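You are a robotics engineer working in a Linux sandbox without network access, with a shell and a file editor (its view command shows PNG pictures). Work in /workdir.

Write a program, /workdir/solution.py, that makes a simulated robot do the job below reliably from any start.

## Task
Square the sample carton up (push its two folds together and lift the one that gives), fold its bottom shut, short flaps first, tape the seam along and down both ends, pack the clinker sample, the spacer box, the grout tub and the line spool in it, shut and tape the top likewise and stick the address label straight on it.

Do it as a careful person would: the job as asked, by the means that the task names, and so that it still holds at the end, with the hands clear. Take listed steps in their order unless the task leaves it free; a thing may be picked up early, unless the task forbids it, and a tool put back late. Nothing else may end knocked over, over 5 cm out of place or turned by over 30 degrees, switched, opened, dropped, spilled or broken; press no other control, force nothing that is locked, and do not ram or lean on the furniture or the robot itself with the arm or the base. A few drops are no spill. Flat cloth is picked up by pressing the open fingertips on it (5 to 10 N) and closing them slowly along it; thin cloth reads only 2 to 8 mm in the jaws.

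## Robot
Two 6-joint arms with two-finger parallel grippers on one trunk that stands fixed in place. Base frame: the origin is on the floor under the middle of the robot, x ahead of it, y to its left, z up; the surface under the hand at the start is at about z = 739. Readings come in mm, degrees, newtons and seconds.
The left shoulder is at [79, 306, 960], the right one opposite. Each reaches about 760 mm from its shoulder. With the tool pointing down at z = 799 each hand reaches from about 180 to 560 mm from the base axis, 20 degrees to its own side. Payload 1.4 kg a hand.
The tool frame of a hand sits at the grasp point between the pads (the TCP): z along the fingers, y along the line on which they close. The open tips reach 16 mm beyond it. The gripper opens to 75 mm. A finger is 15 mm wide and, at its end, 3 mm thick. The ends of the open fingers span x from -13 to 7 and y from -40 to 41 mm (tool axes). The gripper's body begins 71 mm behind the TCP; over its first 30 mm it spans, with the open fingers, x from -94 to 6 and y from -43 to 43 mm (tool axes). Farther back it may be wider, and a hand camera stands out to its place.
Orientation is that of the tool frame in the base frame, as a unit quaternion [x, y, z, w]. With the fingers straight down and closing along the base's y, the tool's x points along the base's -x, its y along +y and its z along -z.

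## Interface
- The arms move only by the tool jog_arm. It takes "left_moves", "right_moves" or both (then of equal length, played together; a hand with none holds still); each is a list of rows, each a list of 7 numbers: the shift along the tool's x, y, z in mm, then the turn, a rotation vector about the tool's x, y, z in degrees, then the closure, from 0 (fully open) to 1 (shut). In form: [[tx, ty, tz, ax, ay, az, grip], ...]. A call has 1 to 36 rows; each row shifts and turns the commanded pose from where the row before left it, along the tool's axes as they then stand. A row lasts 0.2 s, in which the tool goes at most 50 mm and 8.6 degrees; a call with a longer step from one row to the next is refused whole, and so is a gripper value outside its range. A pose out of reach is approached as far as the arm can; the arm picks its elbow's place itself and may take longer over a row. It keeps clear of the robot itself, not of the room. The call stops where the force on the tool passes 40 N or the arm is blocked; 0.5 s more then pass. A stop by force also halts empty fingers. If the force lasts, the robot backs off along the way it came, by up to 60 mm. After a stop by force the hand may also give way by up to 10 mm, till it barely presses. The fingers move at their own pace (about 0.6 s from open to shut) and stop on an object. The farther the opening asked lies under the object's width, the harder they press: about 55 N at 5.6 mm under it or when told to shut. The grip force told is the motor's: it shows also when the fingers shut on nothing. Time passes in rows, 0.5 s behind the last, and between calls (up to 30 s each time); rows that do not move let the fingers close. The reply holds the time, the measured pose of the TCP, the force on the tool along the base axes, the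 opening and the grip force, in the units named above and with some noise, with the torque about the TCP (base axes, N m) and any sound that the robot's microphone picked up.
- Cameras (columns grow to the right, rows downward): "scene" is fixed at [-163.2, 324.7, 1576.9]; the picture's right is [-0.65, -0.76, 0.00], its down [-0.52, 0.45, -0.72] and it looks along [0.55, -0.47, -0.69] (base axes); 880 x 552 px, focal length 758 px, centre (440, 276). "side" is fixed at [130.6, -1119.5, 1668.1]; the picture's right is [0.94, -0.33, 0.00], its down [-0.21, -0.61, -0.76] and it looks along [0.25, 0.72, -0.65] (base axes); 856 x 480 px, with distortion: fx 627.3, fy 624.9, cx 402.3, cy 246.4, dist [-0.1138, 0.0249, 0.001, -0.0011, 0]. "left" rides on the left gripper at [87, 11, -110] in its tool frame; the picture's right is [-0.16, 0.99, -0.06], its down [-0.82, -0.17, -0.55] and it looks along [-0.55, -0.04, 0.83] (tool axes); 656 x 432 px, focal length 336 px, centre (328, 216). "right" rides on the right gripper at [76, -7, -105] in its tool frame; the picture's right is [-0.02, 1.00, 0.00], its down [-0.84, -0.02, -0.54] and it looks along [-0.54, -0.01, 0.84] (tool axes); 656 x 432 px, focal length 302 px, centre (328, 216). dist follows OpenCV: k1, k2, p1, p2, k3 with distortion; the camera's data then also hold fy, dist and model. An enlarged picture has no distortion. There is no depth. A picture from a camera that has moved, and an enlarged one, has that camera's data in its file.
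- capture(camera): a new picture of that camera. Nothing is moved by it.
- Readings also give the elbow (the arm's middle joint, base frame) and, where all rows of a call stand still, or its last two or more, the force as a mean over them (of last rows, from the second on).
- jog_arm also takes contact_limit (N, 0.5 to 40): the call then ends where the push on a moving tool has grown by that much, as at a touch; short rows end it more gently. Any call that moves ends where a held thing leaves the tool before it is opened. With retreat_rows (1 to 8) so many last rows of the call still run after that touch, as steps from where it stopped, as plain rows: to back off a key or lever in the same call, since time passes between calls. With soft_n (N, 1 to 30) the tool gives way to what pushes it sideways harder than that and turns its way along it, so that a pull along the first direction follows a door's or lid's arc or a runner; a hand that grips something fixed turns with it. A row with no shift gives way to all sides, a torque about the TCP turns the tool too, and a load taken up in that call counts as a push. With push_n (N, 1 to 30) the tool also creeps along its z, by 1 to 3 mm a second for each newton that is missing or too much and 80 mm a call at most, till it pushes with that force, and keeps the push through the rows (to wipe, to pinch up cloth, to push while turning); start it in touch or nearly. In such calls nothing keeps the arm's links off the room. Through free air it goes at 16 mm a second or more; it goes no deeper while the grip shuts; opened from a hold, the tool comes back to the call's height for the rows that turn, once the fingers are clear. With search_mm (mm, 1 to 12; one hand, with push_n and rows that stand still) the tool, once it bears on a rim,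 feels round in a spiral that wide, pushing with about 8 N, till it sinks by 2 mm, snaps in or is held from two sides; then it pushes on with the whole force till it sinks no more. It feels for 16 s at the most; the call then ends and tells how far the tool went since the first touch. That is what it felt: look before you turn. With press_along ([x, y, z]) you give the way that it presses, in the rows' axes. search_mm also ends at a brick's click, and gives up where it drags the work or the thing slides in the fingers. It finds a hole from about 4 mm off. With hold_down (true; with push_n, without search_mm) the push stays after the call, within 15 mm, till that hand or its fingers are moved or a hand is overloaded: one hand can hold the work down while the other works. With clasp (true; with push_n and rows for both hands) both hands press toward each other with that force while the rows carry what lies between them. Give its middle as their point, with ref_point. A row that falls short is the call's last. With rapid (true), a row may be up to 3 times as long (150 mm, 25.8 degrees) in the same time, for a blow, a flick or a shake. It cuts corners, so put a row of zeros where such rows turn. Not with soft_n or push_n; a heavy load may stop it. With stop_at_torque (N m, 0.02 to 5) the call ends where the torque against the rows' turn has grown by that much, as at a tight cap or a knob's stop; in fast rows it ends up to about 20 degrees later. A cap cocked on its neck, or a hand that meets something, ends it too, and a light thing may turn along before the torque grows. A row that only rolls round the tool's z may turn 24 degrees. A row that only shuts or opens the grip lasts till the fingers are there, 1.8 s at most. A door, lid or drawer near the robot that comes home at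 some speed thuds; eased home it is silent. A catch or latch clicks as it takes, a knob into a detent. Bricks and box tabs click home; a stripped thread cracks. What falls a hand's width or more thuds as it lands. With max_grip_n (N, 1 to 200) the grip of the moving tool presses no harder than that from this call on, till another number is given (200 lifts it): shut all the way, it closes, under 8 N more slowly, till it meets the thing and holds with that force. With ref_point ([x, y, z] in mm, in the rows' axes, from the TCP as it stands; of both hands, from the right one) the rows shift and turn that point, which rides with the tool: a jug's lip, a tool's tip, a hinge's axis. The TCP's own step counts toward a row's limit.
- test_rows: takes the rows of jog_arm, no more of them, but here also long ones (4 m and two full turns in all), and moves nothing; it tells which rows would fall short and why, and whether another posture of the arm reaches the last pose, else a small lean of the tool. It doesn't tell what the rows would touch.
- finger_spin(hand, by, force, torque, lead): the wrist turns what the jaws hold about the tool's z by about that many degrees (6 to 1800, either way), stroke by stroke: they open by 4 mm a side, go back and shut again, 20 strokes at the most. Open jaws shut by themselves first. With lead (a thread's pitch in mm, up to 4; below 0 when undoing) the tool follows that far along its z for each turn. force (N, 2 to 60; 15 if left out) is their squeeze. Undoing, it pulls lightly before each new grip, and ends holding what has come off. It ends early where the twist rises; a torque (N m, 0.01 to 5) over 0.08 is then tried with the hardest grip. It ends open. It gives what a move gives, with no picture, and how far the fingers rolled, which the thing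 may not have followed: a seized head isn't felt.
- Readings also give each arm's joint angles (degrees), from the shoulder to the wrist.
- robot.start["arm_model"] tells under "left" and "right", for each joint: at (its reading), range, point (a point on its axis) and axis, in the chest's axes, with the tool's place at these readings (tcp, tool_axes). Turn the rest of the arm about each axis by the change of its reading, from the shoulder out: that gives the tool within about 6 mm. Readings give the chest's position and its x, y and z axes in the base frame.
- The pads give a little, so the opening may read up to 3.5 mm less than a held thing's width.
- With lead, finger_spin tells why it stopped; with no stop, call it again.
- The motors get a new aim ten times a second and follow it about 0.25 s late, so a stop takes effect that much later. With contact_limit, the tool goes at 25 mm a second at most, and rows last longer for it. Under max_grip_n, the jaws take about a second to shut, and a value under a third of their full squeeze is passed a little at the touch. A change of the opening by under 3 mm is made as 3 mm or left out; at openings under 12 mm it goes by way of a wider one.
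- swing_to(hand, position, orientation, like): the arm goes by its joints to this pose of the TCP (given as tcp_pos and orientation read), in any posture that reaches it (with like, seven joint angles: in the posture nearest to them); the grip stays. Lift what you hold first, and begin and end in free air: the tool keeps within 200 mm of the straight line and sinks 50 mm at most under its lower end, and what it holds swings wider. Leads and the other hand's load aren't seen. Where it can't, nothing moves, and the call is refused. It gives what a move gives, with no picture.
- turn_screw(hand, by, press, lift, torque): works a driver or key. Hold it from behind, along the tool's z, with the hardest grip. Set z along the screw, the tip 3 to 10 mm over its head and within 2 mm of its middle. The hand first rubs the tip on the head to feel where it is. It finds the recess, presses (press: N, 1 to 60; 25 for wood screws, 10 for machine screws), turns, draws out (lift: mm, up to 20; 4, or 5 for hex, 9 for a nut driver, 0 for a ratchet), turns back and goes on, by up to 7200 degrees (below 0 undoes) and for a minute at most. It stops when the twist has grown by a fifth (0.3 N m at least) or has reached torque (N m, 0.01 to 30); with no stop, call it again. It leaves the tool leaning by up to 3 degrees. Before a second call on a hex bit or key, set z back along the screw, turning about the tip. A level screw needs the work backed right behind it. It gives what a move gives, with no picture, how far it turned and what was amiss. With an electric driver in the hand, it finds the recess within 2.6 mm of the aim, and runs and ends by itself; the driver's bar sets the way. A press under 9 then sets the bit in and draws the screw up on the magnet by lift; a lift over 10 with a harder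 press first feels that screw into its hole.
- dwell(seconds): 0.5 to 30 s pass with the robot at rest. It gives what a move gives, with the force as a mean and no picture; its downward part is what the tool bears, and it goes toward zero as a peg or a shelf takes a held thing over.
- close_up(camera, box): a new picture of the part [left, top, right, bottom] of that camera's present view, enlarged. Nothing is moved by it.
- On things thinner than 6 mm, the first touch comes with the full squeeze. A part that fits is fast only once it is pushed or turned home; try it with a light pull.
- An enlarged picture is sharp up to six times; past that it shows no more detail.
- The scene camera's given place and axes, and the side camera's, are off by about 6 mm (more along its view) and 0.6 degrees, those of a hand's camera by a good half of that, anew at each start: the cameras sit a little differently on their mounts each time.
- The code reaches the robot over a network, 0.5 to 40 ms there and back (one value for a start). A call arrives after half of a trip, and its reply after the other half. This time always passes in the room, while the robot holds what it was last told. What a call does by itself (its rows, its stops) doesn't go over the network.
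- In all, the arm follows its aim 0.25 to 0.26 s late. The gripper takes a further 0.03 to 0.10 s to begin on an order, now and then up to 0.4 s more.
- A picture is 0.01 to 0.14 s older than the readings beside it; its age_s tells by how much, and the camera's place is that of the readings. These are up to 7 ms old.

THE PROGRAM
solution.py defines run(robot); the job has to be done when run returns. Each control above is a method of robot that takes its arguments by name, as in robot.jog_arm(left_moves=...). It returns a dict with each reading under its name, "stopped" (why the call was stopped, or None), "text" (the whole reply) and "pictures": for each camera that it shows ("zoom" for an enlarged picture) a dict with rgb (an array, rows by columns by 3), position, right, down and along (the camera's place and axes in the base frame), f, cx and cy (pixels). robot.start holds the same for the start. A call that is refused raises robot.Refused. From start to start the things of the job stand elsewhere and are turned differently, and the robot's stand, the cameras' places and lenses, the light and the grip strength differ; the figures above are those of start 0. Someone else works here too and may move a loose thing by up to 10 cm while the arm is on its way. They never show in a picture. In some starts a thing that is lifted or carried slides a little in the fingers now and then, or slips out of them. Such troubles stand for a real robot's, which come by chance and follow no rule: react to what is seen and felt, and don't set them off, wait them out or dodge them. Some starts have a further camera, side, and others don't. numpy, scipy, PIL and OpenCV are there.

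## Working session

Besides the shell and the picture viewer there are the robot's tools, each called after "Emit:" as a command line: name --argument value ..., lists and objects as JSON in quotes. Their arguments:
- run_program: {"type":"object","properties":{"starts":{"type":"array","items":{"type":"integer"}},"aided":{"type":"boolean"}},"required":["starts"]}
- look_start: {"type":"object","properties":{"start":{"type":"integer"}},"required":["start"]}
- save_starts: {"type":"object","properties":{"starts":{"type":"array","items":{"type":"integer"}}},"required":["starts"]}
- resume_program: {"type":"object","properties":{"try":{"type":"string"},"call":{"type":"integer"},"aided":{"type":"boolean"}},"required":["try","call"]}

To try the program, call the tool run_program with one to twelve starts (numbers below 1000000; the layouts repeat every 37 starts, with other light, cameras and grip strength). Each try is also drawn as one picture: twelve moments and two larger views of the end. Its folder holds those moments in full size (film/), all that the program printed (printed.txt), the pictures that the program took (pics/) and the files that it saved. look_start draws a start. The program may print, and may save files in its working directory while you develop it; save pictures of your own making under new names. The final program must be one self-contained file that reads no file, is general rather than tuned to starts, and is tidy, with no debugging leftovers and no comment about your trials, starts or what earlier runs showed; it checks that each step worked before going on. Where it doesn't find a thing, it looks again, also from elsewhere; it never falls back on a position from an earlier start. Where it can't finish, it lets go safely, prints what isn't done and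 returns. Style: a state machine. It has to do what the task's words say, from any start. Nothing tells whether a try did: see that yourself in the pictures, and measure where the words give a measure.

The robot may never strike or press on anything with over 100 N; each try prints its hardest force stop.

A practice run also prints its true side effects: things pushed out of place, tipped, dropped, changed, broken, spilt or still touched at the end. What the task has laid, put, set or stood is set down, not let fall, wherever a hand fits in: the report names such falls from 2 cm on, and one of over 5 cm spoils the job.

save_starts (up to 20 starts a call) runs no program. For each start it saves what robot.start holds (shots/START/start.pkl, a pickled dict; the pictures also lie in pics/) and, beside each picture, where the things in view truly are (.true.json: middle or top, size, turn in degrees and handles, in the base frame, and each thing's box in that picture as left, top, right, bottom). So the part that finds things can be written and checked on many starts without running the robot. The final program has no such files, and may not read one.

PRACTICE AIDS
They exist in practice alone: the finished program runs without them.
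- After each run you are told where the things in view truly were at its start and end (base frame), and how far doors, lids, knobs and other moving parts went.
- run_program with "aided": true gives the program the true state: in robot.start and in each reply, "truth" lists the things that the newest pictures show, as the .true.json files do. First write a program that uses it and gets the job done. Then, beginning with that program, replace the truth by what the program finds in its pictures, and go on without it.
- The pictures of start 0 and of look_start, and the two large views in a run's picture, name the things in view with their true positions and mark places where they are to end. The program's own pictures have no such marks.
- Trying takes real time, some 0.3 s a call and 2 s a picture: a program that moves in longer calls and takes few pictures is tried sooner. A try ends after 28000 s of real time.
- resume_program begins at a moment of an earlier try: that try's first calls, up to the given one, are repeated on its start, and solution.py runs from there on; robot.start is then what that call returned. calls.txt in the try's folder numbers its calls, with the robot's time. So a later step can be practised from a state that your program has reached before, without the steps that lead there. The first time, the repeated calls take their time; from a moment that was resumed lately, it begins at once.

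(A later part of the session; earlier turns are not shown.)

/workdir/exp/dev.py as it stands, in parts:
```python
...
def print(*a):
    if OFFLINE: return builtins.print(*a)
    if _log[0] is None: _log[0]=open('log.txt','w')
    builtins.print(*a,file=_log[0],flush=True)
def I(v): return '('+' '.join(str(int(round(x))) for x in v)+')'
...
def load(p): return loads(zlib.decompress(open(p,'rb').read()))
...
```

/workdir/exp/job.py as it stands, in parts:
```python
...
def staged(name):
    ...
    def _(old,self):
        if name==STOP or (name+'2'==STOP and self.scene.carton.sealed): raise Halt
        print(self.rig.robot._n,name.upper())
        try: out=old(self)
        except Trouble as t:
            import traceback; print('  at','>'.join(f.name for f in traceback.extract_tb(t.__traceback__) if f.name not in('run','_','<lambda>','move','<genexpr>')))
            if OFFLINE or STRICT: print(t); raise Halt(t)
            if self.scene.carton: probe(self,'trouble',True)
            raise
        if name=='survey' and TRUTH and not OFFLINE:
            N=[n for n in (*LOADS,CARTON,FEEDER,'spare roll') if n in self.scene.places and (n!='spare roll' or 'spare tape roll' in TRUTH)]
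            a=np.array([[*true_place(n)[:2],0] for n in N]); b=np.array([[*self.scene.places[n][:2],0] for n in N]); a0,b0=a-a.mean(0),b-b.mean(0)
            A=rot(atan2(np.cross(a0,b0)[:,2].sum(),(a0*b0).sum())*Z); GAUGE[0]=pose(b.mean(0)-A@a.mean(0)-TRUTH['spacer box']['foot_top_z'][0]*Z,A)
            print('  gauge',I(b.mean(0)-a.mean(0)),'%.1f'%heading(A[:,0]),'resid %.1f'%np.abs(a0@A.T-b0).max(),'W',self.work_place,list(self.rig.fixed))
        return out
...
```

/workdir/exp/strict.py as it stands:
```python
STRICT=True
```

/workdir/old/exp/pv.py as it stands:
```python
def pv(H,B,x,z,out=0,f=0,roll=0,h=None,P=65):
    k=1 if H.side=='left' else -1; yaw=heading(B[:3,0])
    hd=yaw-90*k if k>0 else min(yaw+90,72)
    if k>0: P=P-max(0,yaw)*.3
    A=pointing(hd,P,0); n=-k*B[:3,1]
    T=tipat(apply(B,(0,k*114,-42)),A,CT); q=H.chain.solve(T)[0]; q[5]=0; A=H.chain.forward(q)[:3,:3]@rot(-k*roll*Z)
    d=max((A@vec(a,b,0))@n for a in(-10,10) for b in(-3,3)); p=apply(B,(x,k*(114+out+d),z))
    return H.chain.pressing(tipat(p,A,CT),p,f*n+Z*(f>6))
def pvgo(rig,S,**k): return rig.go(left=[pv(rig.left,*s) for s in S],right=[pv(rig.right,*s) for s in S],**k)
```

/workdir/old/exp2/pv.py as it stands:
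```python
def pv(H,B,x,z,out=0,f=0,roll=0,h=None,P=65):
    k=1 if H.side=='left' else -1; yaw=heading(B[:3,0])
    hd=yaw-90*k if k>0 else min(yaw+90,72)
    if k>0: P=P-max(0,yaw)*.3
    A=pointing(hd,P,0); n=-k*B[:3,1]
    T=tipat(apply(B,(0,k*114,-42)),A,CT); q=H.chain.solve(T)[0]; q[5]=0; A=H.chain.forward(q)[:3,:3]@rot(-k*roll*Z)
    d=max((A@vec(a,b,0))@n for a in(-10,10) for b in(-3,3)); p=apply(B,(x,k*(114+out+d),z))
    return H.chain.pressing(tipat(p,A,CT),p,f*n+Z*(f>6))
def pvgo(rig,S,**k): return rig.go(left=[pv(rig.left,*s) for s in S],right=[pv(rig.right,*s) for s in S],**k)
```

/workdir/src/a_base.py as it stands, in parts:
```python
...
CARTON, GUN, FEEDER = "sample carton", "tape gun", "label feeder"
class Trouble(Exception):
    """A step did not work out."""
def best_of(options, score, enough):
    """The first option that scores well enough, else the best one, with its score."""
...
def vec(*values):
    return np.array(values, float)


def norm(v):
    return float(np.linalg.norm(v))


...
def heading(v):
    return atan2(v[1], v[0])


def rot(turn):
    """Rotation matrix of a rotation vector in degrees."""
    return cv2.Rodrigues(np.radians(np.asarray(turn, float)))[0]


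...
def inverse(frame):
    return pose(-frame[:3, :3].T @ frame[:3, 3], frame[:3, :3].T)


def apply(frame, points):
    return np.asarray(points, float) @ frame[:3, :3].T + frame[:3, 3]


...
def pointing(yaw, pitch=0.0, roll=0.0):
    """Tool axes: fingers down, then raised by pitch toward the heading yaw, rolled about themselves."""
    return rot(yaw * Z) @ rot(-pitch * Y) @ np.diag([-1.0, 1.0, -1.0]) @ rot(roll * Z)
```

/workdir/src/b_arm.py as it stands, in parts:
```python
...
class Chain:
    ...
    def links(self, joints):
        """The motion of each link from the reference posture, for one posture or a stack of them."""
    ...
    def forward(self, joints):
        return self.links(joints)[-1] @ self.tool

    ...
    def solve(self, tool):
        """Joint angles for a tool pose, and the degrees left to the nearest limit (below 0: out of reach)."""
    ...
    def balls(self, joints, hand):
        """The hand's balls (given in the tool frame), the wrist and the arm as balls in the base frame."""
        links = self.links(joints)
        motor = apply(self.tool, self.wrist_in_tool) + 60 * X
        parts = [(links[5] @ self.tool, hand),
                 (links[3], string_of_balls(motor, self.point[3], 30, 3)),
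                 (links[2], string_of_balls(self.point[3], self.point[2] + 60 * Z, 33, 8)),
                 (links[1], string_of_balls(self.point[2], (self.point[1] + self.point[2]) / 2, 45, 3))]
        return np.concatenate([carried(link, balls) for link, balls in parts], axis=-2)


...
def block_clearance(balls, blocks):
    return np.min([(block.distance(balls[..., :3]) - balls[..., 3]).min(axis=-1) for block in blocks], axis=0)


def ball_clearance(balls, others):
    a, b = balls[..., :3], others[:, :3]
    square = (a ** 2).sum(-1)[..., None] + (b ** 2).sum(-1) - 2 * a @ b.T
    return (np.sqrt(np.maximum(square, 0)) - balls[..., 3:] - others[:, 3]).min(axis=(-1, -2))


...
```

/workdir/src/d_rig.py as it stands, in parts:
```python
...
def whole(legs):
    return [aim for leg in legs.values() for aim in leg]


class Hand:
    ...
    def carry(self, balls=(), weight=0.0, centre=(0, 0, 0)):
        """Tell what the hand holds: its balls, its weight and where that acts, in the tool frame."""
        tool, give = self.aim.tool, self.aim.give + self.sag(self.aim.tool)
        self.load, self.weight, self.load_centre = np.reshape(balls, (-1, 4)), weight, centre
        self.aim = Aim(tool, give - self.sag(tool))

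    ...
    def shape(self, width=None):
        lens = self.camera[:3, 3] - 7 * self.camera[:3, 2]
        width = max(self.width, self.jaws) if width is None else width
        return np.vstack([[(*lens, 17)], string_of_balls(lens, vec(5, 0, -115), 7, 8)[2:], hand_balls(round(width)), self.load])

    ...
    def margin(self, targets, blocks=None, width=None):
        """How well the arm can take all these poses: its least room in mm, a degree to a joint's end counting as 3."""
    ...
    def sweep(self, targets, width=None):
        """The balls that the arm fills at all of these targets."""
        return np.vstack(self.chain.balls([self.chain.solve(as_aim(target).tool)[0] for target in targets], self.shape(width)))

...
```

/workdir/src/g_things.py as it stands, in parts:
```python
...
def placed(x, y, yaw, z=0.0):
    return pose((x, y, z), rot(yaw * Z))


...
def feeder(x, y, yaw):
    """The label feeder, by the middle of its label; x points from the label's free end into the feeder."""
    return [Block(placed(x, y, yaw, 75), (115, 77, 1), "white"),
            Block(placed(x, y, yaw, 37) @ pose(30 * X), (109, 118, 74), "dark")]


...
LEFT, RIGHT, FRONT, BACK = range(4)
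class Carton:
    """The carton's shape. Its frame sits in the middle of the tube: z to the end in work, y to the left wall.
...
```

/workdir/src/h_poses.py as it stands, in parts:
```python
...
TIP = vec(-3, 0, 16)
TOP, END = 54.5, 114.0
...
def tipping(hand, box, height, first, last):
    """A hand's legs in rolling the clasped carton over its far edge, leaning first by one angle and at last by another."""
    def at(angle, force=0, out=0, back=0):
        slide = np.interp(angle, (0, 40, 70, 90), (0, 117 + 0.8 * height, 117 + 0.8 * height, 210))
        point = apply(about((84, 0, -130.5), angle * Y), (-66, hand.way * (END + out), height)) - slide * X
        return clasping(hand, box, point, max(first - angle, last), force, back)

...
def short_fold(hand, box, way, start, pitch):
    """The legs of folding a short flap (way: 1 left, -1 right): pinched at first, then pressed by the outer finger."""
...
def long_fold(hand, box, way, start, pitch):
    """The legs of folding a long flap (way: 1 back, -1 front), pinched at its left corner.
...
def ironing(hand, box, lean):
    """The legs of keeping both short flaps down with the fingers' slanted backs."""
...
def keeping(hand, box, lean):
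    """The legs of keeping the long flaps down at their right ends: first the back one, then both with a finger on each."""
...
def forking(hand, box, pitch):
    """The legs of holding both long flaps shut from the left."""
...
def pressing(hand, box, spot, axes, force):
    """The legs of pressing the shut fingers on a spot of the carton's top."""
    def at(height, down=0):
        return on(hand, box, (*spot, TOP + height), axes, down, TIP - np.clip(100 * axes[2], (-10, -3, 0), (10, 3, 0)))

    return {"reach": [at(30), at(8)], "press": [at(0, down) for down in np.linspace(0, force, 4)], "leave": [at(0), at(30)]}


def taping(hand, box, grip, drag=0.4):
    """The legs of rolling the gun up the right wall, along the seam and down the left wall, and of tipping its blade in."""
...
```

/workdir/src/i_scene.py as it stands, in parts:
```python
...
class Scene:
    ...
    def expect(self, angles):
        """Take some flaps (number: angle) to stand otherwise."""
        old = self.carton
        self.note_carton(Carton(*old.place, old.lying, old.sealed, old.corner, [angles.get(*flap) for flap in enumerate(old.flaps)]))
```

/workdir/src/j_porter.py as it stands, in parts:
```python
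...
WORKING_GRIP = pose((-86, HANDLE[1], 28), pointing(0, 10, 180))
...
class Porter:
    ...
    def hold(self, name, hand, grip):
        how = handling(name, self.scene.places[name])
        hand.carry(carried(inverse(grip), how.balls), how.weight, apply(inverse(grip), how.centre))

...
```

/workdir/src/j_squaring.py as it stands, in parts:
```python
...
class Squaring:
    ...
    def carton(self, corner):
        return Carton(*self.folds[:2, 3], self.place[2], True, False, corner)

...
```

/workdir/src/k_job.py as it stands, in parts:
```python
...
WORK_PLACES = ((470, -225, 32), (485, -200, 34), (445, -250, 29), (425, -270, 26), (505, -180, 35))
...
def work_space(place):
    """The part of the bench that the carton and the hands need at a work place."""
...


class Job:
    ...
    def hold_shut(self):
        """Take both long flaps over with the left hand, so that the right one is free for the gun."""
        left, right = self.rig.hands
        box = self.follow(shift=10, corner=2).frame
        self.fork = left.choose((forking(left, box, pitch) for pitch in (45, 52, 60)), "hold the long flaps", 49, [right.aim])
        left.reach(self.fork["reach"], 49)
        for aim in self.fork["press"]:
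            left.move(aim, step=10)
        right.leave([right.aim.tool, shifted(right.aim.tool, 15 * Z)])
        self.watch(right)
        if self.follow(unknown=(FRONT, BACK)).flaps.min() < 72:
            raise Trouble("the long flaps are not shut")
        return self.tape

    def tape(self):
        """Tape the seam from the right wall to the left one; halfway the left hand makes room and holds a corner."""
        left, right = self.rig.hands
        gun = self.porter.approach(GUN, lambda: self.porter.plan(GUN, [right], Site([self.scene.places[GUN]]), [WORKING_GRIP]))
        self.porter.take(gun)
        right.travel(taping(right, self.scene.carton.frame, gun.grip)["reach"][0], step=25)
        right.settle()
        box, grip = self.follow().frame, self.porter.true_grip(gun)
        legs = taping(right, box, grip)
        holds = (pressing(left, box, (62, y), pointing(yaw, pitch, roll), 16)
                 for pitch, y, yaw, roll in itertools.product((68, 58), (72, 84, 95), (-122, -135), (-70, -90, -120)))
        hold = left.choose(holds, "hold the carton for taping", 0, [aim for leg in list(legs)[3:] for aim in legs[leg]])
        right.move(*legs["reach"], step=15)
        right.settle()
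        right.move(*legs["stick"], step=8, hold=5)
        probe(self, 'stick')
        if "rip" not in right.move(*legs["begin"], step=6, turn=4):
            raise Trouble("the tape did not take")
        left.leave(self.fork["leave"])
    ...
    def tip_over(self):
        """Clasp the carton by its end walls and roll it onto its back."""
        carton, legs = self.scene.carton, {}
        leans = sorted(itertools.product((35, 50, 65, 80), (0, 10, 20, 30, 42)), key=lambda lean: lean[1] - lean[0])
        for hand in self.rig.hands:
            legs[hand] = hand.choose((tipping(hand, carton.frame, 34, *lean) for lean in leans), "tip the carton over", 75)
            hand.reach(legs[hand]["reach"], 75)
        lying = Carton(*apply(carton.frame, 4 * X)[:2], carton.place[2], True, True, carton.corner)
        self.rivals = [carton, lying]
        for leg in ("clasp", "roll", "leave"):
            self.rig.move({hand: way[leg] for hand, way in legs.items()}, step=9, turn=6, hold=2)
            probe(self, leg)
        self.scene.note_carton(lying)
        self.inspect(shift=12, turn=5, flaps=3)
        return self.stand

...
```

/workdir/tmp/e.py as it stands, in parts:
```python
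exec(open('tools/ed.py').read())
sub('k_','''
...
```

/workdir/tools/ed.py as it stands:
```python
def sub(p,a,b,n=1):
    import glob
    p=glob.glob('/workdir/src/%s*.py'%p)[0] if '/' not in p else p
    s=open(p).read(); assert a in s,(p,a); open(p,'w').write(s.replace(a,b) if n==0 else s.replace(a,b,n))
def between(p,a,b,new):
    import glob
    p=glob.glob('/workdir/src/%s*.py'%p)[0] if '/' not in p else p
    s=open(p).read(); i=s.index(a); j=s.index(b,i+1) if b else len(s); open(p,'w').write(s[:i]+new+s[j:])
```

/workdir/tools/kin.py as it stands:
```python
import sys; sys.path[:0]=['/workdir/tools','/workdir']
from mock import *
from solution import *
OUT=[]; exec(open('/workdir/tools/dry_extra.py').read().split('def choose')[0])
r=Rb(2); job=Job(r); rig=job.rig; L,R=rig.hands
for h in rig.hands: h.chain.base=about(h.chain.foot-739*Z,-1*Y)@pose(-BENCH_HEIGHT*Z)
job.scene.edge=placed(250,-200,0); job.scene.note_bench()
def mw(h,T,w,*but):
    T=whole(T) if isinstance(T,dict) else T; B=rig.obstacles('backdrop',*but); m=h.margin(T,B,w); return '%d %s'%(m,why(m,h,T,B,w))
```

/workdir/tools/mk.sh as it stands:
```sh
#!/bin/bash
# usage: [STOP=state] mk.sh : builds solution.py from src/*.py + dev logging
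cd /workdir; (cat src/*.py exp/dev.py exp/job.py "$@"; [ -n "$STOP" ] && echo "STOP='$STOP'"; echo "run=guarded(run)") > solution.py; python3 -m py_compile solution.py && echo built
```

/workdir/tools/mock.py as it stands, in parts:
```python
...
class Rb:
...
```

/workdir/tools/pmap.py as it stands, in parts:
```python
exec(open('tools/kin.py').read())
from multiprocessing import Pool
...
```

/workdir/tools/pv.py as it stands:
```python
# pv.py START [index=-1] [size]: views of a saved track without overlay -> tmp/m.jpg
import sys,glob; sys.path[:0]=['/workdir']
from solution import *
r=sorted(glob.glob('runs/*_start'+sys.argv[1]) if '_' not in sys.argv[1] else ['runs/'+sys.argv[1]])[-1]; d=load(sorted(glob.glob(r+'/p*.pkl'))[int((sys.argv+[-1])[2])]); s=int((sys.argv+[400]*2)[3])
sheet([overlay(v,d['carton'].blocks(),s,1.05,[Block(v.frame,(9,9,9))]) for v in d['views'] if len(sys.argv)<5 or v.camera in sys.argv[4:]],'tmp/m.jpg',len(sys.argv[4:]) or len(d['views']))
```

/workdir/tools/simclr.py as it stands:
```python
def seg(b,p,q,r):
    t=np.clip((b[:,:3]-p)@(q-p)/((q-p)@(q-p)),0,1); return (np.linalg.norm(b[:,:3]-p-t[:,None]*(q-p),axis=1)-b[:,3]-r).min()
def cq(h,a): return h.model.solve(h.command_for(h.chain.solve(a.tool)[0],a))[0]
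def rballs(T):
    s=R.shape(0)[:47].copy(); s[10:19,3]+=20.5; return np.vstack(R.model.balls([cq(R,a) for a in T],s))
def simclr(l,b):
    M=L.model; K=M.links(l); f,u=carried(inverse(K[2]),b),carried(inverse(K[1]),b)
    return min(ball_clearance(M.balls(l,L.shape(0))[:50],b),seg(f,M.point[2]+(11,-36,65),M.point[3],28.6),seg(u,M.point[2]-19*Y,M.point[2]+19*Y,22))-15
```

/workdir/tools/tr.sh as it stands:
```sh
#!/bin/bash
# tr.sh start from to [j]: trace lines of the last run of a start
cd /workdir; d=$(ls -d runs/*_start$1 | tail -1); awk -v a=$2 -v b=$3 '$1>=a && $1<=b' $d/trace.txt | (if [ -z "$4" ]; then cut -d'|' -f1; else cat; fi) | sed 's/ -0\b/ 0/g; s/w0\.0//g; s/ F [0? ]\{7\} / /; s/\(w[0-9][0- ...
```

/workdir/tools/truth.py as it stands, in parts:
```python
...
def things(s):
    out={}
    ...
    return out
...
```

Emit:
run_program --starts '[13,14,23]' --aided true

```text
start 13: the program ran to its end; ended at 1460 s after 1273 calls; force stops 0; side effects: none; picture: runs/084_start13/film.png
truly, at the start (base frame, mm): sample carton middle [433.0, -211.0, 735.0], turned -91.0 degrees; clinker sample middle [396.0, 40.0, 746.0], turned 93.0 degrees; sample carton inside top [388.0, -210.0, 817.0], turned -91.0 degrees; spacer box middle [555.0, 14.0, 752.0], turned 4.0 degrees; grout tub middle [470.0, 186.0, 751.0], turned -150.0 degrees; line spool middle [346.0, 216.0, 753.0], turned -103.0 degrees; address label middle [588.0, 133.0, 809.0], turned -103.0 degrees; sample carton left bottom flap middle [346.0, -179.0, 742.0], turned to 0.0 degrees (shut 90.0, open 0.0); sample carton front bottom flap middle [341.0, -209.0, 735.0], turned to 0.0 degrees (shut 90.0, open 0.0); sample carton left wall middle [433.0, -181.0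, 742.0], turned to 2.0 degrees (shut 90.0, open 0.0); sample carton back bottom flap middle [338.0, -369.0, 745.0], turned to 0.0 degrees (shut 90.0, open 0.0); sample carton back wall middle [429.0, -371.0, 745.0], turned to 178.0 degrees (shut 90.0, open 0.0); sample carton right bottom flap middle [341.0, -399.0, 738.0], turned to -0.0 degrees (shut 90.0, open 0.0); sample carton left top flap middle [521.0, -183.0, 742.0], turned to 0.0 degrees (shut 90.0, open 0.0); sample carton right wall middle [428.0, -402.0, 738.0], turned to 2.0 degrees (shut 90.0, open 0.0); sample carton front top flap middle [524.0, -213.0, 735.0], turned to 0.0 degrees (shut 90.0, open 0.0)
truly, at the end (base frame, mm): sample carton middle [541.0, -173.0, 786.0], turned -56.0 degrees; clinker sample middle [439.0, -211.0, 753.0], turned 123.0 degrees; sample carton inside top [473.0, -218.0, 741.0], turned -56.0 degrees; spacer box middle [511.0, -199.0, 759.0], turned 123.0 degrees; grout tub middle [503.0, -286.0, 758.0], turned 138.0 degrees; line spool middle [466.0, -134.0, 760.0], turned -9.0 degrees; address label middle [442.0, -239.0, 839.0], turned -146.0 degrees; red tape gun middle [458.0, -540.0, 763.0], turned -18.0 degrees; sample carton back wall middle [404.0, -262.0, 786.0], turned to 89.5 degrees (shut 90.0, open 0.0); sample carton back top flap middle [438.0, -240.0, 837.0], turned to 90.2 degrees (shut 90.0, open 0.0); crayon pack middle [554.0, 296.0, 745.0], turned 9.0 degrees; sample carton right top flap middle [513.0, -277.0, 833.0], turned to 89.9 degrees (shut 90.0, open 0.0); spare tape roll middle [452.0, -729.0, 757.0], turned -94.0 degrees; sample carton back bottom flap middle [438.0, -240.0, 735.0], turned to 90.0 degrees (shut 90.0, open 0.0); sample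 carton right wall middle [535.0, -311.0, 786.0], turned to 90.5 degrees (shut 90.0, open 0.0); sample carton left top flap middle [433.0, -159.0, 833.0], turned to 89.9 degrees (shut 90.0, open 0.0)
truly, parts that move: sample carton left bottom flap turns from 90 (shut) to 0 (open) degrees: 0 at the start, 0 to 126.8 on the way, 89.7 at the end; sample carton front bottom flap turns from 90 (shut) to 0 (open) degrees: 0 at the start, -3.5 to 90.3 on the way, 90 at the end; sample carton left wall turns from 90 (shut) to 0 (open) degrees: 2 at the start, 2 to 135 on the way, 90.5 at the end; sample carton back bottom flap turns from 90 (shut) to 0 (open) degrees: 0 at the start, -4.2 to 90.3 on the way, 90 at the end; sample carton back wall turns from 90 (shut) to 0 (open) degrees: 178 at the start, 45 to 178 on the way, 89.5 at the end; sample carton right bottom flap turns from 90 (shut) to 0 (open) degrees: -0 at the start, -0 to 124.7 on the way, 89.7 at the end; sample carton left top flap turns from 90 (shut) to 0 (open) degrees: 0 at the start, -1.5 to 121.5 on the way, 89.9 at the end; sample carton right wall turns from 90 (shut) to 0 (open) degrees: 2 at the start, 2 to 135 on the way, 90.5 at the end

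start 14: the program ran to its end; ended at 631 s after 548 calls; force stops 0; side effects: none; picture: runs/084_start14/film.png
truly, at the start (base frame, mm): sample carton middle [432.0, -266.0, 742.0], turned -80.0 degrees; clinker sample middle [327.0, -41.0, 753.0], turned 177.0 degrees; sample carton inside top [388.0, -274.0, 823.0], turned -80.0 degrees; spacer box middle [397.0, 111.0, 756.0], turned -123.0 degrees; grout tub middle [464.0, 24.0, 758.0], turned 41.0 degrees; line spool middle [493.0, 159.0, 757.0], turned -103.0 degrees; address label middle [575.0, 39.0, 815.0], turned -86.0 degrees; sample carton left bottom flap middle [340.0, -252.0, 748.0], turned to 0.0 degrees (shut 90.0, open 0.0); sample carton front bottom flap middle [342.0, -282.0, 742.0], turned to 0.0 degrees (shut 90.0, open 0.0); sample carton left wall middle [426.0, -236.0, 748.0], turned to 2.0 degrees (shut 90.0, open 0.0); sample carton left top flap middle [512.0, -220.0, 748.0], turned to 0.0 degrees (shut 90.0, open 0.0); sample carton front top flap middle [521.0, -249.0, 742.0], turned to 0.0 degrees (shut 90.0, open 0.0); sample carton back bottom flap middle [371.0, -440.0, 751.0], turned to 0.0 degrees (shut 90.0, open 0.0); sample carton back wall middle [461.0, -423.0, 751.0], turned to 178.0 degrees (shut 90.0, open 0.0); crayon pack middle [510.0, 259.0, 752.0], turned 5.0 degrees; sample carton back top flap middle [550.0, -406.0, 751.0], turned to 0.0 degrees (shut 90.0, open 0.0)
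truly, at the end (base frame, mm): sample carton middle [338.0, -302.0, 871.0], turned -65.0 degrees; clinker sample middle [327.0, -41.0, 753.0], turned 177.0 degrees; sample carton inside top [412.0, -267.0, 916.0], turned -65.0 degrees; spacer box middle [397.0, 111.0, 756.0], turned -123.0 degrees; grout tub middle [464.0, 24.0, 758.0], turned 41.0 degrees; line spool middle [493.0, 159.0, 757.0], turned -103.0 degrees; address label middle [575.0, 39.0, 815.0], turned -86.0 degrees; sample carton front bottom flap middle [375.0, -285.0, 922.0], turned to 90.2 degrees (shut 90.0, open 0.0); sample carton left bottom flap middle [382.0, -200.0, 918.0], turned to 90.0 degrees (shut 90.0, open 0.0); sample carton right bottom flap middle [440.0, -330.0, 918.0], turned to 90.0 degrees (shut 90.0, open 0.0); sample carton back bottom flap middle [447.0, -245.0, 922.0], turned to 90.3 degrees (shut 90.0, open 0.0); sample carton left wall middle [363.0, -164.0, 871.0], turned to 91.7 degrees (shut 90.0, open 0.0); sample carton right wall middle [459.0, -366.0, 871.0], turned to 91.7 degrees (shut 90.0, open 0.0); sample carton front top flap middle [339.0, -302.0, 780.0], turned to 1.5 degrees (shut 90.0, open 0.0); sample carton back wall middle [484.0, -228.0, 871.0], turned to 88.3 degrees (shut 90.0, open 0.0); sample carton left top flap middle [363.0, -164.0, 784.0], turned to 0.0 degrees (shut 90.0, open 0.0)
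truly, parts that move: sample carton left bottom flap turns from 90 (shut) to 0 (open) degrees: 0 at the start, -1.7 to 125.9 on the way, 90 at the end; sample carton front bottom flap turns from 90 (shut) to 0 (open) degrees: 0 at the start, -2.8 to 90.3 on the way, 90.2 at the end; sample carton left wall turns from 90 (shut) to 0 (open) degrees: 2 at the start, 2 to 135 on the way, 91.7 at the end; sample carton left top flap turns from 90 (shut) to 0 (open) degrees: 0 at the start, 0 to 0 on the way, 0 at the end; sample carton front top flap turns from 90 (shut) to 0 (open) degrees: 0 at the start, 0 to 2.6 on the way, 1.5 at the end; sample carton back bottom flap turns from 90 (shut) to 0 (open) degrees: 0 at the start, -5.4 to 90.3 on the way, 90.3 at the end; sample carton back wall turns from 90 (shut) to 0 (open) degrees: 178 at the start, 45 to 178 on the way, 88.3 at the end; sample carton back top flap turns from 90 (shut) to 0 (open) degrees: 0 at the start, 0 to 1.1 on the way, 0.3 at the end

start 23: the program ran to its end; ended at 574 s after 504 calls; force stops 0; side effects: sample carton back bottom is still touched; parcel gun is still touched; picture: runs/084_start23/film.png
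truly, at the start (base frame, mm): sample carton middle [434.0, -96.0, 751.0], turned -84.0 degrees; clinker sample middle [366.0, 97.0, 761.0], turned 67.0 degrees; sample carton inside top [390.0, -100.0, 832.0], turned -84.0 degrees; spacer box middle [455.0, 182.0, 767.0], turned -148.0 degrees; grout tub middle [386.0, 288.0, 767.0], turned 45.0 degrees; line spool middle [625.0, 12.0, 767.0], turned -45.0 degrees; address label middle [585.0, 139.0, 824.0], turned -85.0 degrees; sample carton left bottom flap middle [344.0, -75.0, 757.0], turned to 0.0 degrees (shut 90.0, open 0.0); sample carton front bottom flap middle [343.0, -105.0, 751.0], turned to 0.0 degrees (shut 90.0, open 0.0); sample carton left wall middle [431.0, -66.0, 757.0], turned to 2.0 degrees (shut 90.0, open 0.0); sample carton back bottom flap middle [359.0, -264.0, 760.0], turned to 0.0 degrees (shut 90.0, open 0.0); sample carton left top flap middle [518.0, -58.0, 757.0], turned to 0.0 degrees (shut 90.0, open 0.0); sample carton back wall middle [450.0, -255.0, 760.0], turned to 178.0 degrees (shut 90.0, open 0.0); sample carton front top flap middle [525.0, -87.0, 751.0], turned to 0.0 degrees (shut 90.0, open 0.0); sample carton right bottom flap middle [366.0, -294.0, 753.0], turned to -0.0 degrees (shut 90.0, open 0.0); sample carton right wall middle [453.0, -285.0, 753.0], turned to 2.0 degrees (shut 90.0, open 0.0)
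truly, at the end (base frame, mm): sample carton middle [424.0, -242.0, 880.0], turned -58.0 degrees; clinker sample middle [366.0, 97.0, 761.0], turned 67.0 degrees; sample carton inside top [494.0, -200.0, 925.0], turned -58.0 degrees; spacer box middle [455.0, 182.0, 767.0], turned -148.0 degrees; grout tub middle [386.0, 288.0, 767.0], turned 45.0 degrees; line spool middle [625.0, 12.0, 767.0], turned -45.0 degrees; address label middle [585.0, 139.0, 824.0], turned -85.0 degrees; sample carton left bottom flap middle [457.0, -138.0, 927.0], turned to 90.0 degrees (shut 90.0, open 0.0); red tape gun middle [382.0, -31.0, 1059.0], turned -64.0 degrees; sample carton back bottom flap middle [528.0, -177.0, 931.0], turned to 90.3 degrees (shut 90.0, open 0.0); sample carton left wall middle [435.0, -104.0, 880.0], turned to 90.5 degrees (shut 90.0, open 0.0); sample carton back wall middle [563.0, -155.0, 880.0], turned to 89.5 degrees (shut 90.0, open 0.0); sample carton front bottom flap middle [459.0, -221.0, 931.0], turned to 90.3 degrees (shut 90.0, open 0.0); sample carton right bottom flap middle [531.0, -260.0, 927.0], turned to 90.0 degrees (shut 90.0, open 0.0); sample carton left top flap middle [436.0, -104.0, 793.0], turned to 1.2 degrees (shut 90.0, open 0.0); sample carton back top flap middle [563.0, -155.0, 789.0], turned to 0.2 degrees (shut 90.0, open 0.0)
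truly, parts that move: sample carton left bottom flap turns from 90 (shut) to 0 (open) degrees: 0 at the start, -0.5 to 127.1 on the way, 90 at the end; sample carton front bottom flap turns from 90 (shut) to 0 (open) degrees: 0 at the start, -3.1 to 90.3 on the way, 90.3 at the end; sample carton left wall turns from 90 (shut) to 0 (open) degrees: 2 at the start, 2 to 135 on the way, 90.5 at the end; sample carton back bottom flap turns from 90 (shut) to 0 (open) degrees: 0 at the start, -6.1 to 90.3 on the way, 90.3 at the end; sample carton left top flap turns from 90 (shut) to 0 (open) degrees: 0 at the start, 0 to 1.3 on the way, 1.2 at the end; sample carton back wall turns from 90 (shut) to 0 (open) degrees: 178 at the start, 45 to 178 on the way, 89.5 at the end; sample carton front top flap turns from 90 (shut) to 0 (open) degrees: 0 at the start, 0 to 3.3 on the way, 3 at the end; sample carton right bottom flap turns from 90 (shut) to 0 (open) degrees: -0 at the start, -2.1 to 125.5 on the way, 90 at the end
```

```bash
cd /workdir; f(){ sed 's/L([^)]*)f([^)]*)w0.0//' | cut -c1-150; }; grep -E ' (edge|end|cut|tape|put) [^g]' runs/084_start13/log.txt | f; sed -n '/LABEL/,$p' runs/084_start13/log.txt | cut -c1-150; for s in 14 23; do echo == $s; sed -n '/stick/,$p' runs/084_start$s/log.txt | f; done; python3 tools/pv.py 13 -1 380 left right scene
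```

```text
  515 edge lag -4 d(-1 0 1)(0 0 0) W90 F 90 90 90 90  roller(-1 130 57) lean 58 f(-1 0 -3) rrrrrrrrrrrr
  518 end lag 2   roller(-4 119 4) lean 59 f(0 4 -2) rr
  521 cut   roller(-4 119 -5) lean 49 f(-1 2 -4) 
  524 cut   roller(-2 119 -11) lean 42 f(1 3 -4) 
  527 cut   roller(1 120 -10) lean 39 f(1 3 -4) snap
  tape 9999999999911 6666656552000 (True, True)
  put line spool m7 (39 73 -28) yaw 47
  put clinker sample m3 (-27 24 -36) yaw 1
  put spacer box m3 (43 -5 -30) yaw 0
  1100 edge lag -9   roller(6 137 60) lean 57 f(-1 -2 -5) rrrrrrrrrr
  1103 end lag 4   roller(0 120 9) lean 59 f(0 3 -4) rr
  1106 end lag 0   roller(-2 121 5) lean 59 f(0 3 -3) 
  1109 cut   roller(-3 121 -5) lean 49 f(0 2 -5) snapr
  tape 9999999999999 8988788878766 (True, True)
1143 LABEL
  1151 find label feeder (589 128 -13) q0.66 err (0 2 0)
  1166 peeled d(0 -1 -2)(0 0 0) W90 F 90 90 90 90 snap
  1170 track (471 -223 33) W90 (90 90 91 90) q0.42 | true d(-1 -1 -2)(0 0 0) W90 F 90 90 90 90
  1186 laid d(-1 -1 -2)(0 0 0) W90 F 90 90 90 90 L(-34 43 64)f(0 -2 0)w0.0 
  1224 track (469 -223 33) W90 (90 90 91 90) q0.44 | true d(0 0 -2)(0 0 0) W90 F 90 90 90 90
1224 TIDY
  1233 find tape gun (435 -554 20) q0.57 err (2 1 -1)
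  1266 find tape gun (489 -548 -19) q0.61 err (4 1 -1)
1266 TIDY
The carton is packed, taped and labelled.
== 14
  470 stick d(-1 1 1)(0 0 0) W92 F 90 90 90 90 L(0 61 49)f(0 2 20)w48.6 roller(2 -122 4) lean -30 f(0 -7 -4) r
  499 edge lag 1   roller(-6 123 58) lean 58 f(0 -1 -5) rrrrrrrrrr
  502 end lag 5   roller(-3 120 7) lean 59 f(-1 3 -3) rr
  505 end lag 0   roller(-3 120 1) lean 58 f(0 3 -5) 
  508 cut   roller(-5 120 -8) lean 49 f(-1 2 -3) 
  511 cut   roller(-4 119 -12) lean 42 f(0 3 -4) snap
  549 track (416 -263 25) W92 (90 90 88 88) q0.49 | true d(2 -1 1)(0 0 0) W92 F 90 90 90 90
  tape 9999999999800 9999999999300 (False, True)
  at tape
the tape does not lie along the seam and down both ends
== 23
  476 stick d(-1 1 1)(0 0 0) W90 F 90 90 90 90 L(4 58 46)f(1 0 19)w48.6 roller(0 -122 -1) lean -31 f(1 -7 -4) 
   >> # 499 the left forearm leant on something, up to 5 N 
  501 edge lag 20 d(1 1 1)(0 0 0) W90 F 90 90 90 90  roller(-15 104 66) lean 60 f(-2 -6 -5) rrrrrrrrrrrr
   >> # 502 the left forearm leant on something, up to 6 N 
  504 edge lag 18 d(2 1 1)(0 0 0) W90 F 90 90 90 90  roller(-15 106 66) lean 60 f(-1 -7 -5) 
  at tape>tape_end>jog
right hand would fall short: row 1, 2 (row 1: the arm would meet the other arm; short by 6.0 mm and 2.0 degrees; no clear posture reaches the last pos
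```

View /workdir/tmp/m.jpg

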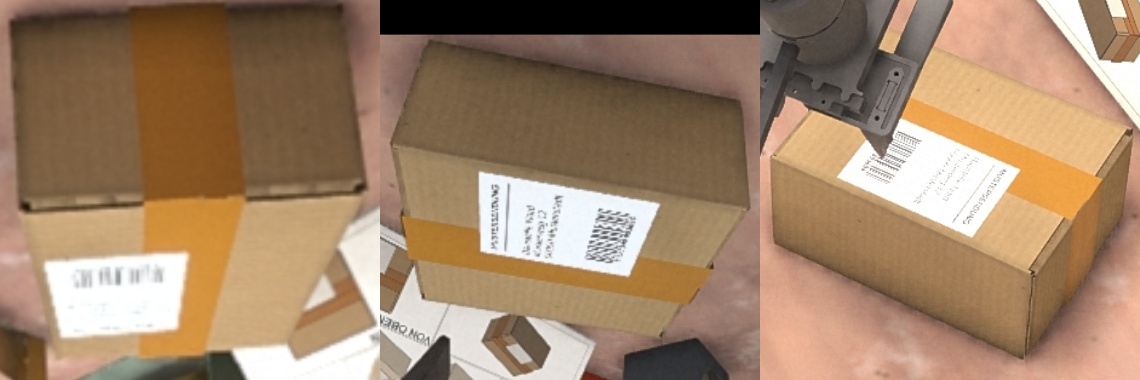

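```bash
cd /workdir && tools/tr.sh 23 490 503 j | sed 's/<genexpr>//; s/d(.*F[ 0-9?]*//' | cut -c1-200; for s in 13 14; do grep -E 'edge lag' runs/084_start$s/log.txt | grep -o 'L([^)]*)'; done;  tools/tr.sh 14 489 501 j | sed 's/<genexpr>//; s/d(.*F[ 0-9?]*//' | cut -c1-200; python3 tools/pv.py 14 -1 300
```

```text
491 <tape L(69 66 51)e(1 1 -9)f(-2 0 10) | (26 57 55 18 32 36)(26 61 58 23 39 33)
493 <tape L(69 67 48)e(1 1 -12)f(-1 0 15) | (26 57 55 19 32 36)(26 63 59 26 42 32)
495 <tape R(23 184 222)e(2 -2 -1)f(1 0 1)w21 rrrrr | (53 -14 129 -22 118 -41)(54 -13 129 -21 117 -39)
497 <tape R(22 250 191)e(1 0 -1)f(0 1 1)w21 rr | (66 -2 130 -35 133 -54)(66 -2 130 -36 132 -51)
499 <tape_end R(19 255 190)e(-2 -19 -2)f(-2 -6 -5)w21 | (68 1 127 -34 139 -53)(70 0 125 -36 136 -54)
502 <tape_end R(19 256 191)e(-2 -17 -1)f(-1 -7 -5)w21 | (69 1 127 -34 139 -53)(71 0 125 -38 134 -52)
L(67 68 50)
L(71 71 50)
L(70 67 50)
489 <tape L(69 67 53)e(1 2 -7)f(-1 1 9) | (34 60 52 23 34 37)(34 65 54 28 39 34)
491 <tape L(69 68 51)e(1 2 -9)f(-1 3 17) | (34 60 51 23 34 37)(34 67 55 31 43 33)
493 <tape R(21 194 218)e(-2 1 -1)f(1 0 1)w22 rrrrrr | (59 -25 139 -12 132 -42)(58 -24 139 -13 131 -40)
495 <tape R(22 251 190)e(-2 1 -2)f(0 -1 0)w22 r | (71 -11 139 -27 145 -53)(71 -11 139 -29 144 -51)
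497 <tape_end R(20 270 187)e(-4 -4 -5)f(0 -1 -5)w22 | (74 -7 136 -26 149 -50)(74 -7 134 -28 149 -53)
500 <tape_end R(22 269 133)e(-1 -1 1)f(-1 3 -3)w22 rr | (74 1 144 -41 148 -51)(72 0 144 -40 153 -57)
```

View /workdir/tmp/m.jpg

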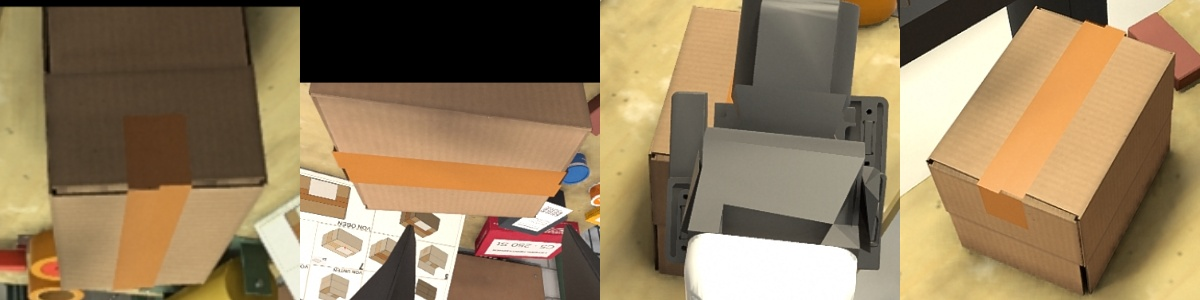

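```bash
cd /workdir && cat > tmp/h.py <<'E'
exec(open('tools/kin.py').read().replace('Rb(2)','Rb(23)'))
job.scene.places[GUN]=vec(0,0,0); job.porter.hold(GUN,R,WORKING_GRIP)
for l,r,lt,rt,yaw in (((26,57,55,19,32,36),(68,1,127,-34,139,-53),(69,67,48),(19,255,190),32),((34,60,51,23,34,37),(74,-7,136,-26,149,-50),(69,68,51),(20,270,187),25)):
    l,r=vec(*l),vec(*r); a=L.chain.balls(l,L.shape(0)); b=R.chain.balls(r,R.shape(21))
    e=rot(yaw*Z)@(vec(*rt)-lt)-(apply(R.chain.forward(r),TIP)-apply(L.chain.forward(l),TIP)); b[:,:3]+=e
    D=np.linalg.norm(a[:,None,:3]-b[:,:3],axis=2)-a[:,None,3]-b[:,3]; print(I(e),len(a),len(b),len(R.load))
    for k in np.argsort(D.ravel())[:5]:
        i,j=np.unravel_index(k,D.shape); print(i-len(a),j-len(b),'%.0f'%D[i,j],I(apply(inverse(L.chain.links(l)[2]),b[j,:3])-L.chain.point[2]),b[j,3])
    print('handle end',I(apply(inverse(L.chain.links(l)[2]),b[-14-9,:3])-L.chain.point[2]),D[:,-23].min(),I(L.chain.point[3]-L.chain.point[2]))
E
python3 tmp/h.py; python3 - <<'E'
import cv2,glob
im=cv2.imread(sorted(glob.glob('/workdir/runs/084_start23/film/*'))[-1]); print(im.shape); F=cv2.imread('/workdir/runs/084_start23/film.png'); print(F.shape)
h=F.shape[0]; cv2.imwrite('/workdir/tmp/m.jpg',cv2.resize(F[int(h*0.6):],None,fx=.7,fy=.7))
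E
```

```text
(5 -4 5) 61 78 17
-6 -23 33 (67 -80 64) 14.0
-5 -23 39 (67 -80 64) 14.0
-7 -23 42 (67 -80 64) 14.0
-6 -22 46 (87 -92 57) 14.0
-7 -22 46 (87 -92 57) 14.0
handle end (67 -80 64) 33.40167195386179 (245 0 60)
(6 11 10) 61 78 17
-6 -23 28 (57 -72 43) 14.0
-5 -23 31 (57 -72 43) 14.0
-6 -22 40 (77 -84 38) 14.0
-7 -23 42 (57 -72 43) 14.0
-3 -23 43 (57 -72 43) 14.0
handle end (57 -72 43) 28.48607960238982 (245 0 60)
(400, 640, 3)
(1000, 1280, 3)
```

View /workdir/tmp/m.jpg

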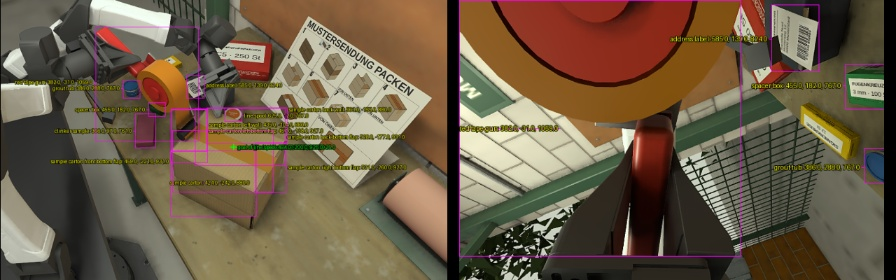

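```bash
cd /workdir && python3 - <<'E'
exec(open('tools/ed.py').read())
sub('b_',"self.point[2] + 60 * Z, 33, 8)","self.point[2] + (10, -36, 62), 33, 8)")
sub('k_','''            raise Trouble("the long flaps are not shut")
''','''            raise Trouble("the long flaps are not shut")
        self.scene.expect({FRONT: 90, BACK: 90})
''')
E
tools/mk.sh exp/strict.py; cat > tools/hold.py <<'E'
exec(open('tools/kin.py').read()); exec(open('tools/simclr.py').read())
B=rig.things['bench']; job.scene.places[GUN]=vec(0,0,0)
job.porter.hold(GUN,R,WORKING_GRIP)
for W in ((425,-270,25),(445,-250,27),(470,-225,28),(470,-225,31),(470,-225,34),(485,-200,31),(485,-200,34),(485,-200,37)):
    b=Carton(*W,False,False).frame; g=taping(R,b,WORKING_GRIP,.4); T=[a for k in list(g)[3:] for a in g[k]]; C=rballs(T); S=R.sweep(T); o=[]
    for x,y in ((64,95),(64,84),(64,72)):
        def sc(a):
            l=pressing(L,b,(x,y),pointing(*a),16); m=L.margin(whole(l),B,0)
            return (m,) if m<0 else (m,ball_clearance(L.sweep(l['press'],0),S),simclr(cq(L,l['press'][-1]),C)+12)
        a,m=best_of(itertools.product((-115,-122,-129,-136,-143),(75,68,60),(-50,-70,-90,-120)),lambda a:min(sc(a)),99); o.append('%d:%s%s'%(y,I(sc(a)),I(a)))
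    print(W,*o)
E
python3 tools/hold.py
```

```text
built
(425, -270, 25) 95:(82 22 40)(-122 75 -70) 84:(84 16 36)(-122 75 -70) 72:(88 11 29)(-122 75 -50)
(445, -250, 27) 95:(81 20 39)(-122 75 -70) 84:(116 15 26)(-115 68 -50) 72:(86 10 28)(-122 75 -50)
(470, -225, 28) 95:(85 13 12)(-115 60 -50) 84:(110 7 15)(-115 68 -50) 72:(80 1 17)(-122 75 -50)
(470, -225, 31) 95:(83 25 45)(-122 75 -70) 84:(94 21 37)(-122 68 -70) 72:(89 16 33)(-122 75 -50)
(470, -225, 34) 95:(73 35 59)(-129 75 -70) 84:(76 35 53)(-129 75 -50) 72:(95 30 51)(-122 75 -70)
(485, -200, 31) 95:(105 19 17)(-115 60 -50) 84:(111 13 19)(-115 68 -50) 72:(112 7 14)(-115 68 -50)
(485, -200, 34) 95:(67 30 46)(-129 75 -50) 84:(115 26 29)(-115 60 -50) 72:(102 21 33)(-122 68 -50)
(485, -200, 37) 95:(57 35 59)(-136 75 -70) 84:(75 37 58)(-129 75 -70) 72:(110 34 46)(-122 68 -50)
```

```bash
cd /workdir && python3 - <<'E'
exec(open('tools/ed.py').read())
sub('h_',"height)) - slide * X","height)) + (-slide, 0.6 * min(angle, 40), 0)")
sub('k_',"apply(carton.frame, 4 * X)[:2]","apply(carton.frame, (6, 22, 0))[:2]")
sub('k_',"""holds = (pressing(left, box, (62, y), pointing(yaw, pitch, roll), 16)
                 for pitch, y, yaw, roll in itertools.product((68, 58), (72, 84, 95), (-122, -135), (-70, -90, -120)))""",
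"""holds = (pressing(left, box, (62, y), pointing(yaw, pitch, roll), 16)
                 for y, pitch, yaw, roll in itertools.product((80, 95), (68, 75, 60), (-122, -115, -129), (-70, -50)))""")
E
tools/mk.sh exp/strict.py; cat > tools/wmap.py <<'E'
exec(open('tools/kin.py').read()); exec(open('tools/simclr.py').read())
from multiprocessing import Pool
B=rig.things['bench']; job.scene.places[GUN]=vec(0,0,0)
def best(h,ways,w): return best_of(ways,lambda l:h.margin(whole(l),B,w),30)[1]
def ev(W):
    M={}
    for s in (False,True):
        c=Carton(*W,False,s); b=c.frame; R.carry(); m={}
        m['sf']=min(best(R,(short_fold(R,b,k,0,p) for p in (15,20,10,30,40)),40) for k in (1,-1))
        m['lf']=min(best(L,(long_fold(L,b,k,0,p) for p in (72,78,84,90)),40) for k in (1,-1))
        m['ir']=best(R,(ironing(R,b,l) for l in (14,20,26,32)),0); m['kp']=best(R,(keeping(R,b,l) for l in (24,16,8,0)),45)
        m['fk']=best(L,(forking(L,b,p) for p in (45,52,60)),49)
        if not s: m['tip']=min(best(h,(tipping(h,b,34,*l) for l in itertools.product((80,65,50,35),(0,10,20,30,42))),75) for h in rig.hands)
        job.porter.hold(GUN,R,WORKING_GRIP); g=taping(R,b,WORKING_GRIP,.4); m['tp']=min(3*R.chain.solve(a.tool)[1] for a in whole(g))
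        if m['tp']>0 and not s:
            T=[a for k in list(g)[3:] for a in g[k]]; C=rballs(T); S=R.sweep(T)
            m['hold']=max(min(ball_clearance(L.sweep(l,0),S),simclr(cq(L,l[-1]),C)+12) for l in (pressing(L,b,(62,95),pointing(y,p,r),16)['press'] for y in (-122,-115,-129) for p in (75,68) for r in (-70,-50)))-8
        M.update({k+'BT'[s]:v for k,v in m.items()})
    k=min(M,key=M.get); return '%d:%s'%(W[2],'%d%s'%(M[k]+100*(M[k]<-99),k) if M[k]<12 else 'ok')
G=[(410,-280),(425,-270),(425,-245),(445,-250),(450,-220),(470,-225),(465,-195),(485,-200),(480,-170),(500,-170),(495,-145),(510,-140)]
J=[(x,y,round(heading(vec(x-79,y+306))+d)) for x,y in G for d in (14,16,18,20,22,24,26,28)]
with Pool() as p: o=p.map(ev,J)
for i,g in enumerate(G): print(g,*o[8*i:8*i+8])
E
timeout 550 python3 tools/wmap.py; cat > tmp/h.py <<'E'
exec(open('tools/kin.py').read())
import pickle; LAY=pickle.load(open('tmp/lay.pkl','rb'))
for k in range(37):
    e=placed(*LAY[k]['edge']); F=feeder(*LAY[k][FEEDER])
    o=[(int(apply(inverse(e)@placed(*p),(-84,END,0))[0]),int(block_clearance(work_space(p),F))) for p in WORK_PLACES]
    if max(min(v) for v in o[:3])<22: print(k,I(LAY[k]['edge']),I(LAY[k][FEEDER]),*o)
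E
python3 tmp/h.py
```

```text
built
(410, -280) 18:-12holdB 20:-3holdB 22:5holdB 24:-1tipB 26:-10tipB 28:-17tipB 30:-24tipB 32:-1tipB
(425, -270) 20:-10holdB 22:-1holdB 24:7holdB 26:4lfT 28:0tipB 30:-6tipB 32:0tipB 34:-6tipB
(425, -245) 24:4lfT 26:1lfT 28:-1lfT 30:-4lfT 32:-5lfT 34:-6lfT 36:-9tipB 38:-2tipB
(445, -250) 23:-6holdB 25:2holdB 27:10lfT 29:8lfT 31:3lfT 33:0lfT 35:-2lfT 37:0tipB
(450, -220) 27:6holdB 29:7lfT 31:3lfT 33:0lfT 35:-1lfT 37:-3lfT 39:-4lfT 41:-44tpB
(470, -225) 26:-5holdB 28:2holdB 30:11holdB 32:ok 34:9lfT 36:7lfT 38:-51tpB 40:-2tipB
(465, -195) 30:4lfT 32:6lfT 34:5lfT 36:2lfT 38:0lfT 40:-1lfT 42:-51tpB 44:-1irB
(485, -200) 29:0holdB 31:7holdB 33:ok 35:ok 37:-5tpB 39:-60tpB 41:-13kpB 43:-20tpB
(480, -170) 33:0lfT 35:1lfT 37:4lfT 39:4lfT 41:-36tpB 43:-4kpB 45:-16kpB 47:-27tpB
(500, -170) 32:3holdB 34:7lfT 36:-2kpB 38:-15kpB 40:-5kpB 42:-17kpB 44:-31tpB 46:-61tpB
(495, -145) 35:-1lfT 37:0lfT 39:-12kpB 41:-18kpB 43:-13kpB 45:-19kpB 47:-34tpB 49:-65tpB
(510, -140) 35:-14kpB 37:-20kpB 39:-14kpB 41:-20kpB 43:-26kpB 45:-37tpB 47:-68tpB 49:-99tpB
1 (340 -200 5) (578 221 -4) (0, 214) (15, 187) (-22, 244) (-40, 268) (36, 163)
20 (362 -200 -5) (683 -12 -7) (-25, 116) (-14, 92) (-46, 143) (-61, 164) (3, 64)
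24 (341 -198 -5) (689 -52 0) (-4, 101) (6, 79) (-25, 130) (-40, 153) (24, 50)
30 (292 -200 -2) (533 -7 -8) (45, -5) (57, -23) (23, 20) (7, 43) (75, -40)
31 (335 -201 -7) (673 -84 4) (0, 75) (10, 50) (-19, 104) (-34, 127) (27, 23)
33 (197 -199 -3) (530 -57 10) (139, -21) (151, -37) (118, 6) (102, 28) (170, -40)
34 (211 -202 4) (524 -17 4) (128, -10) (143, -28) (105, 15) (88, 35) (163, -40)
```

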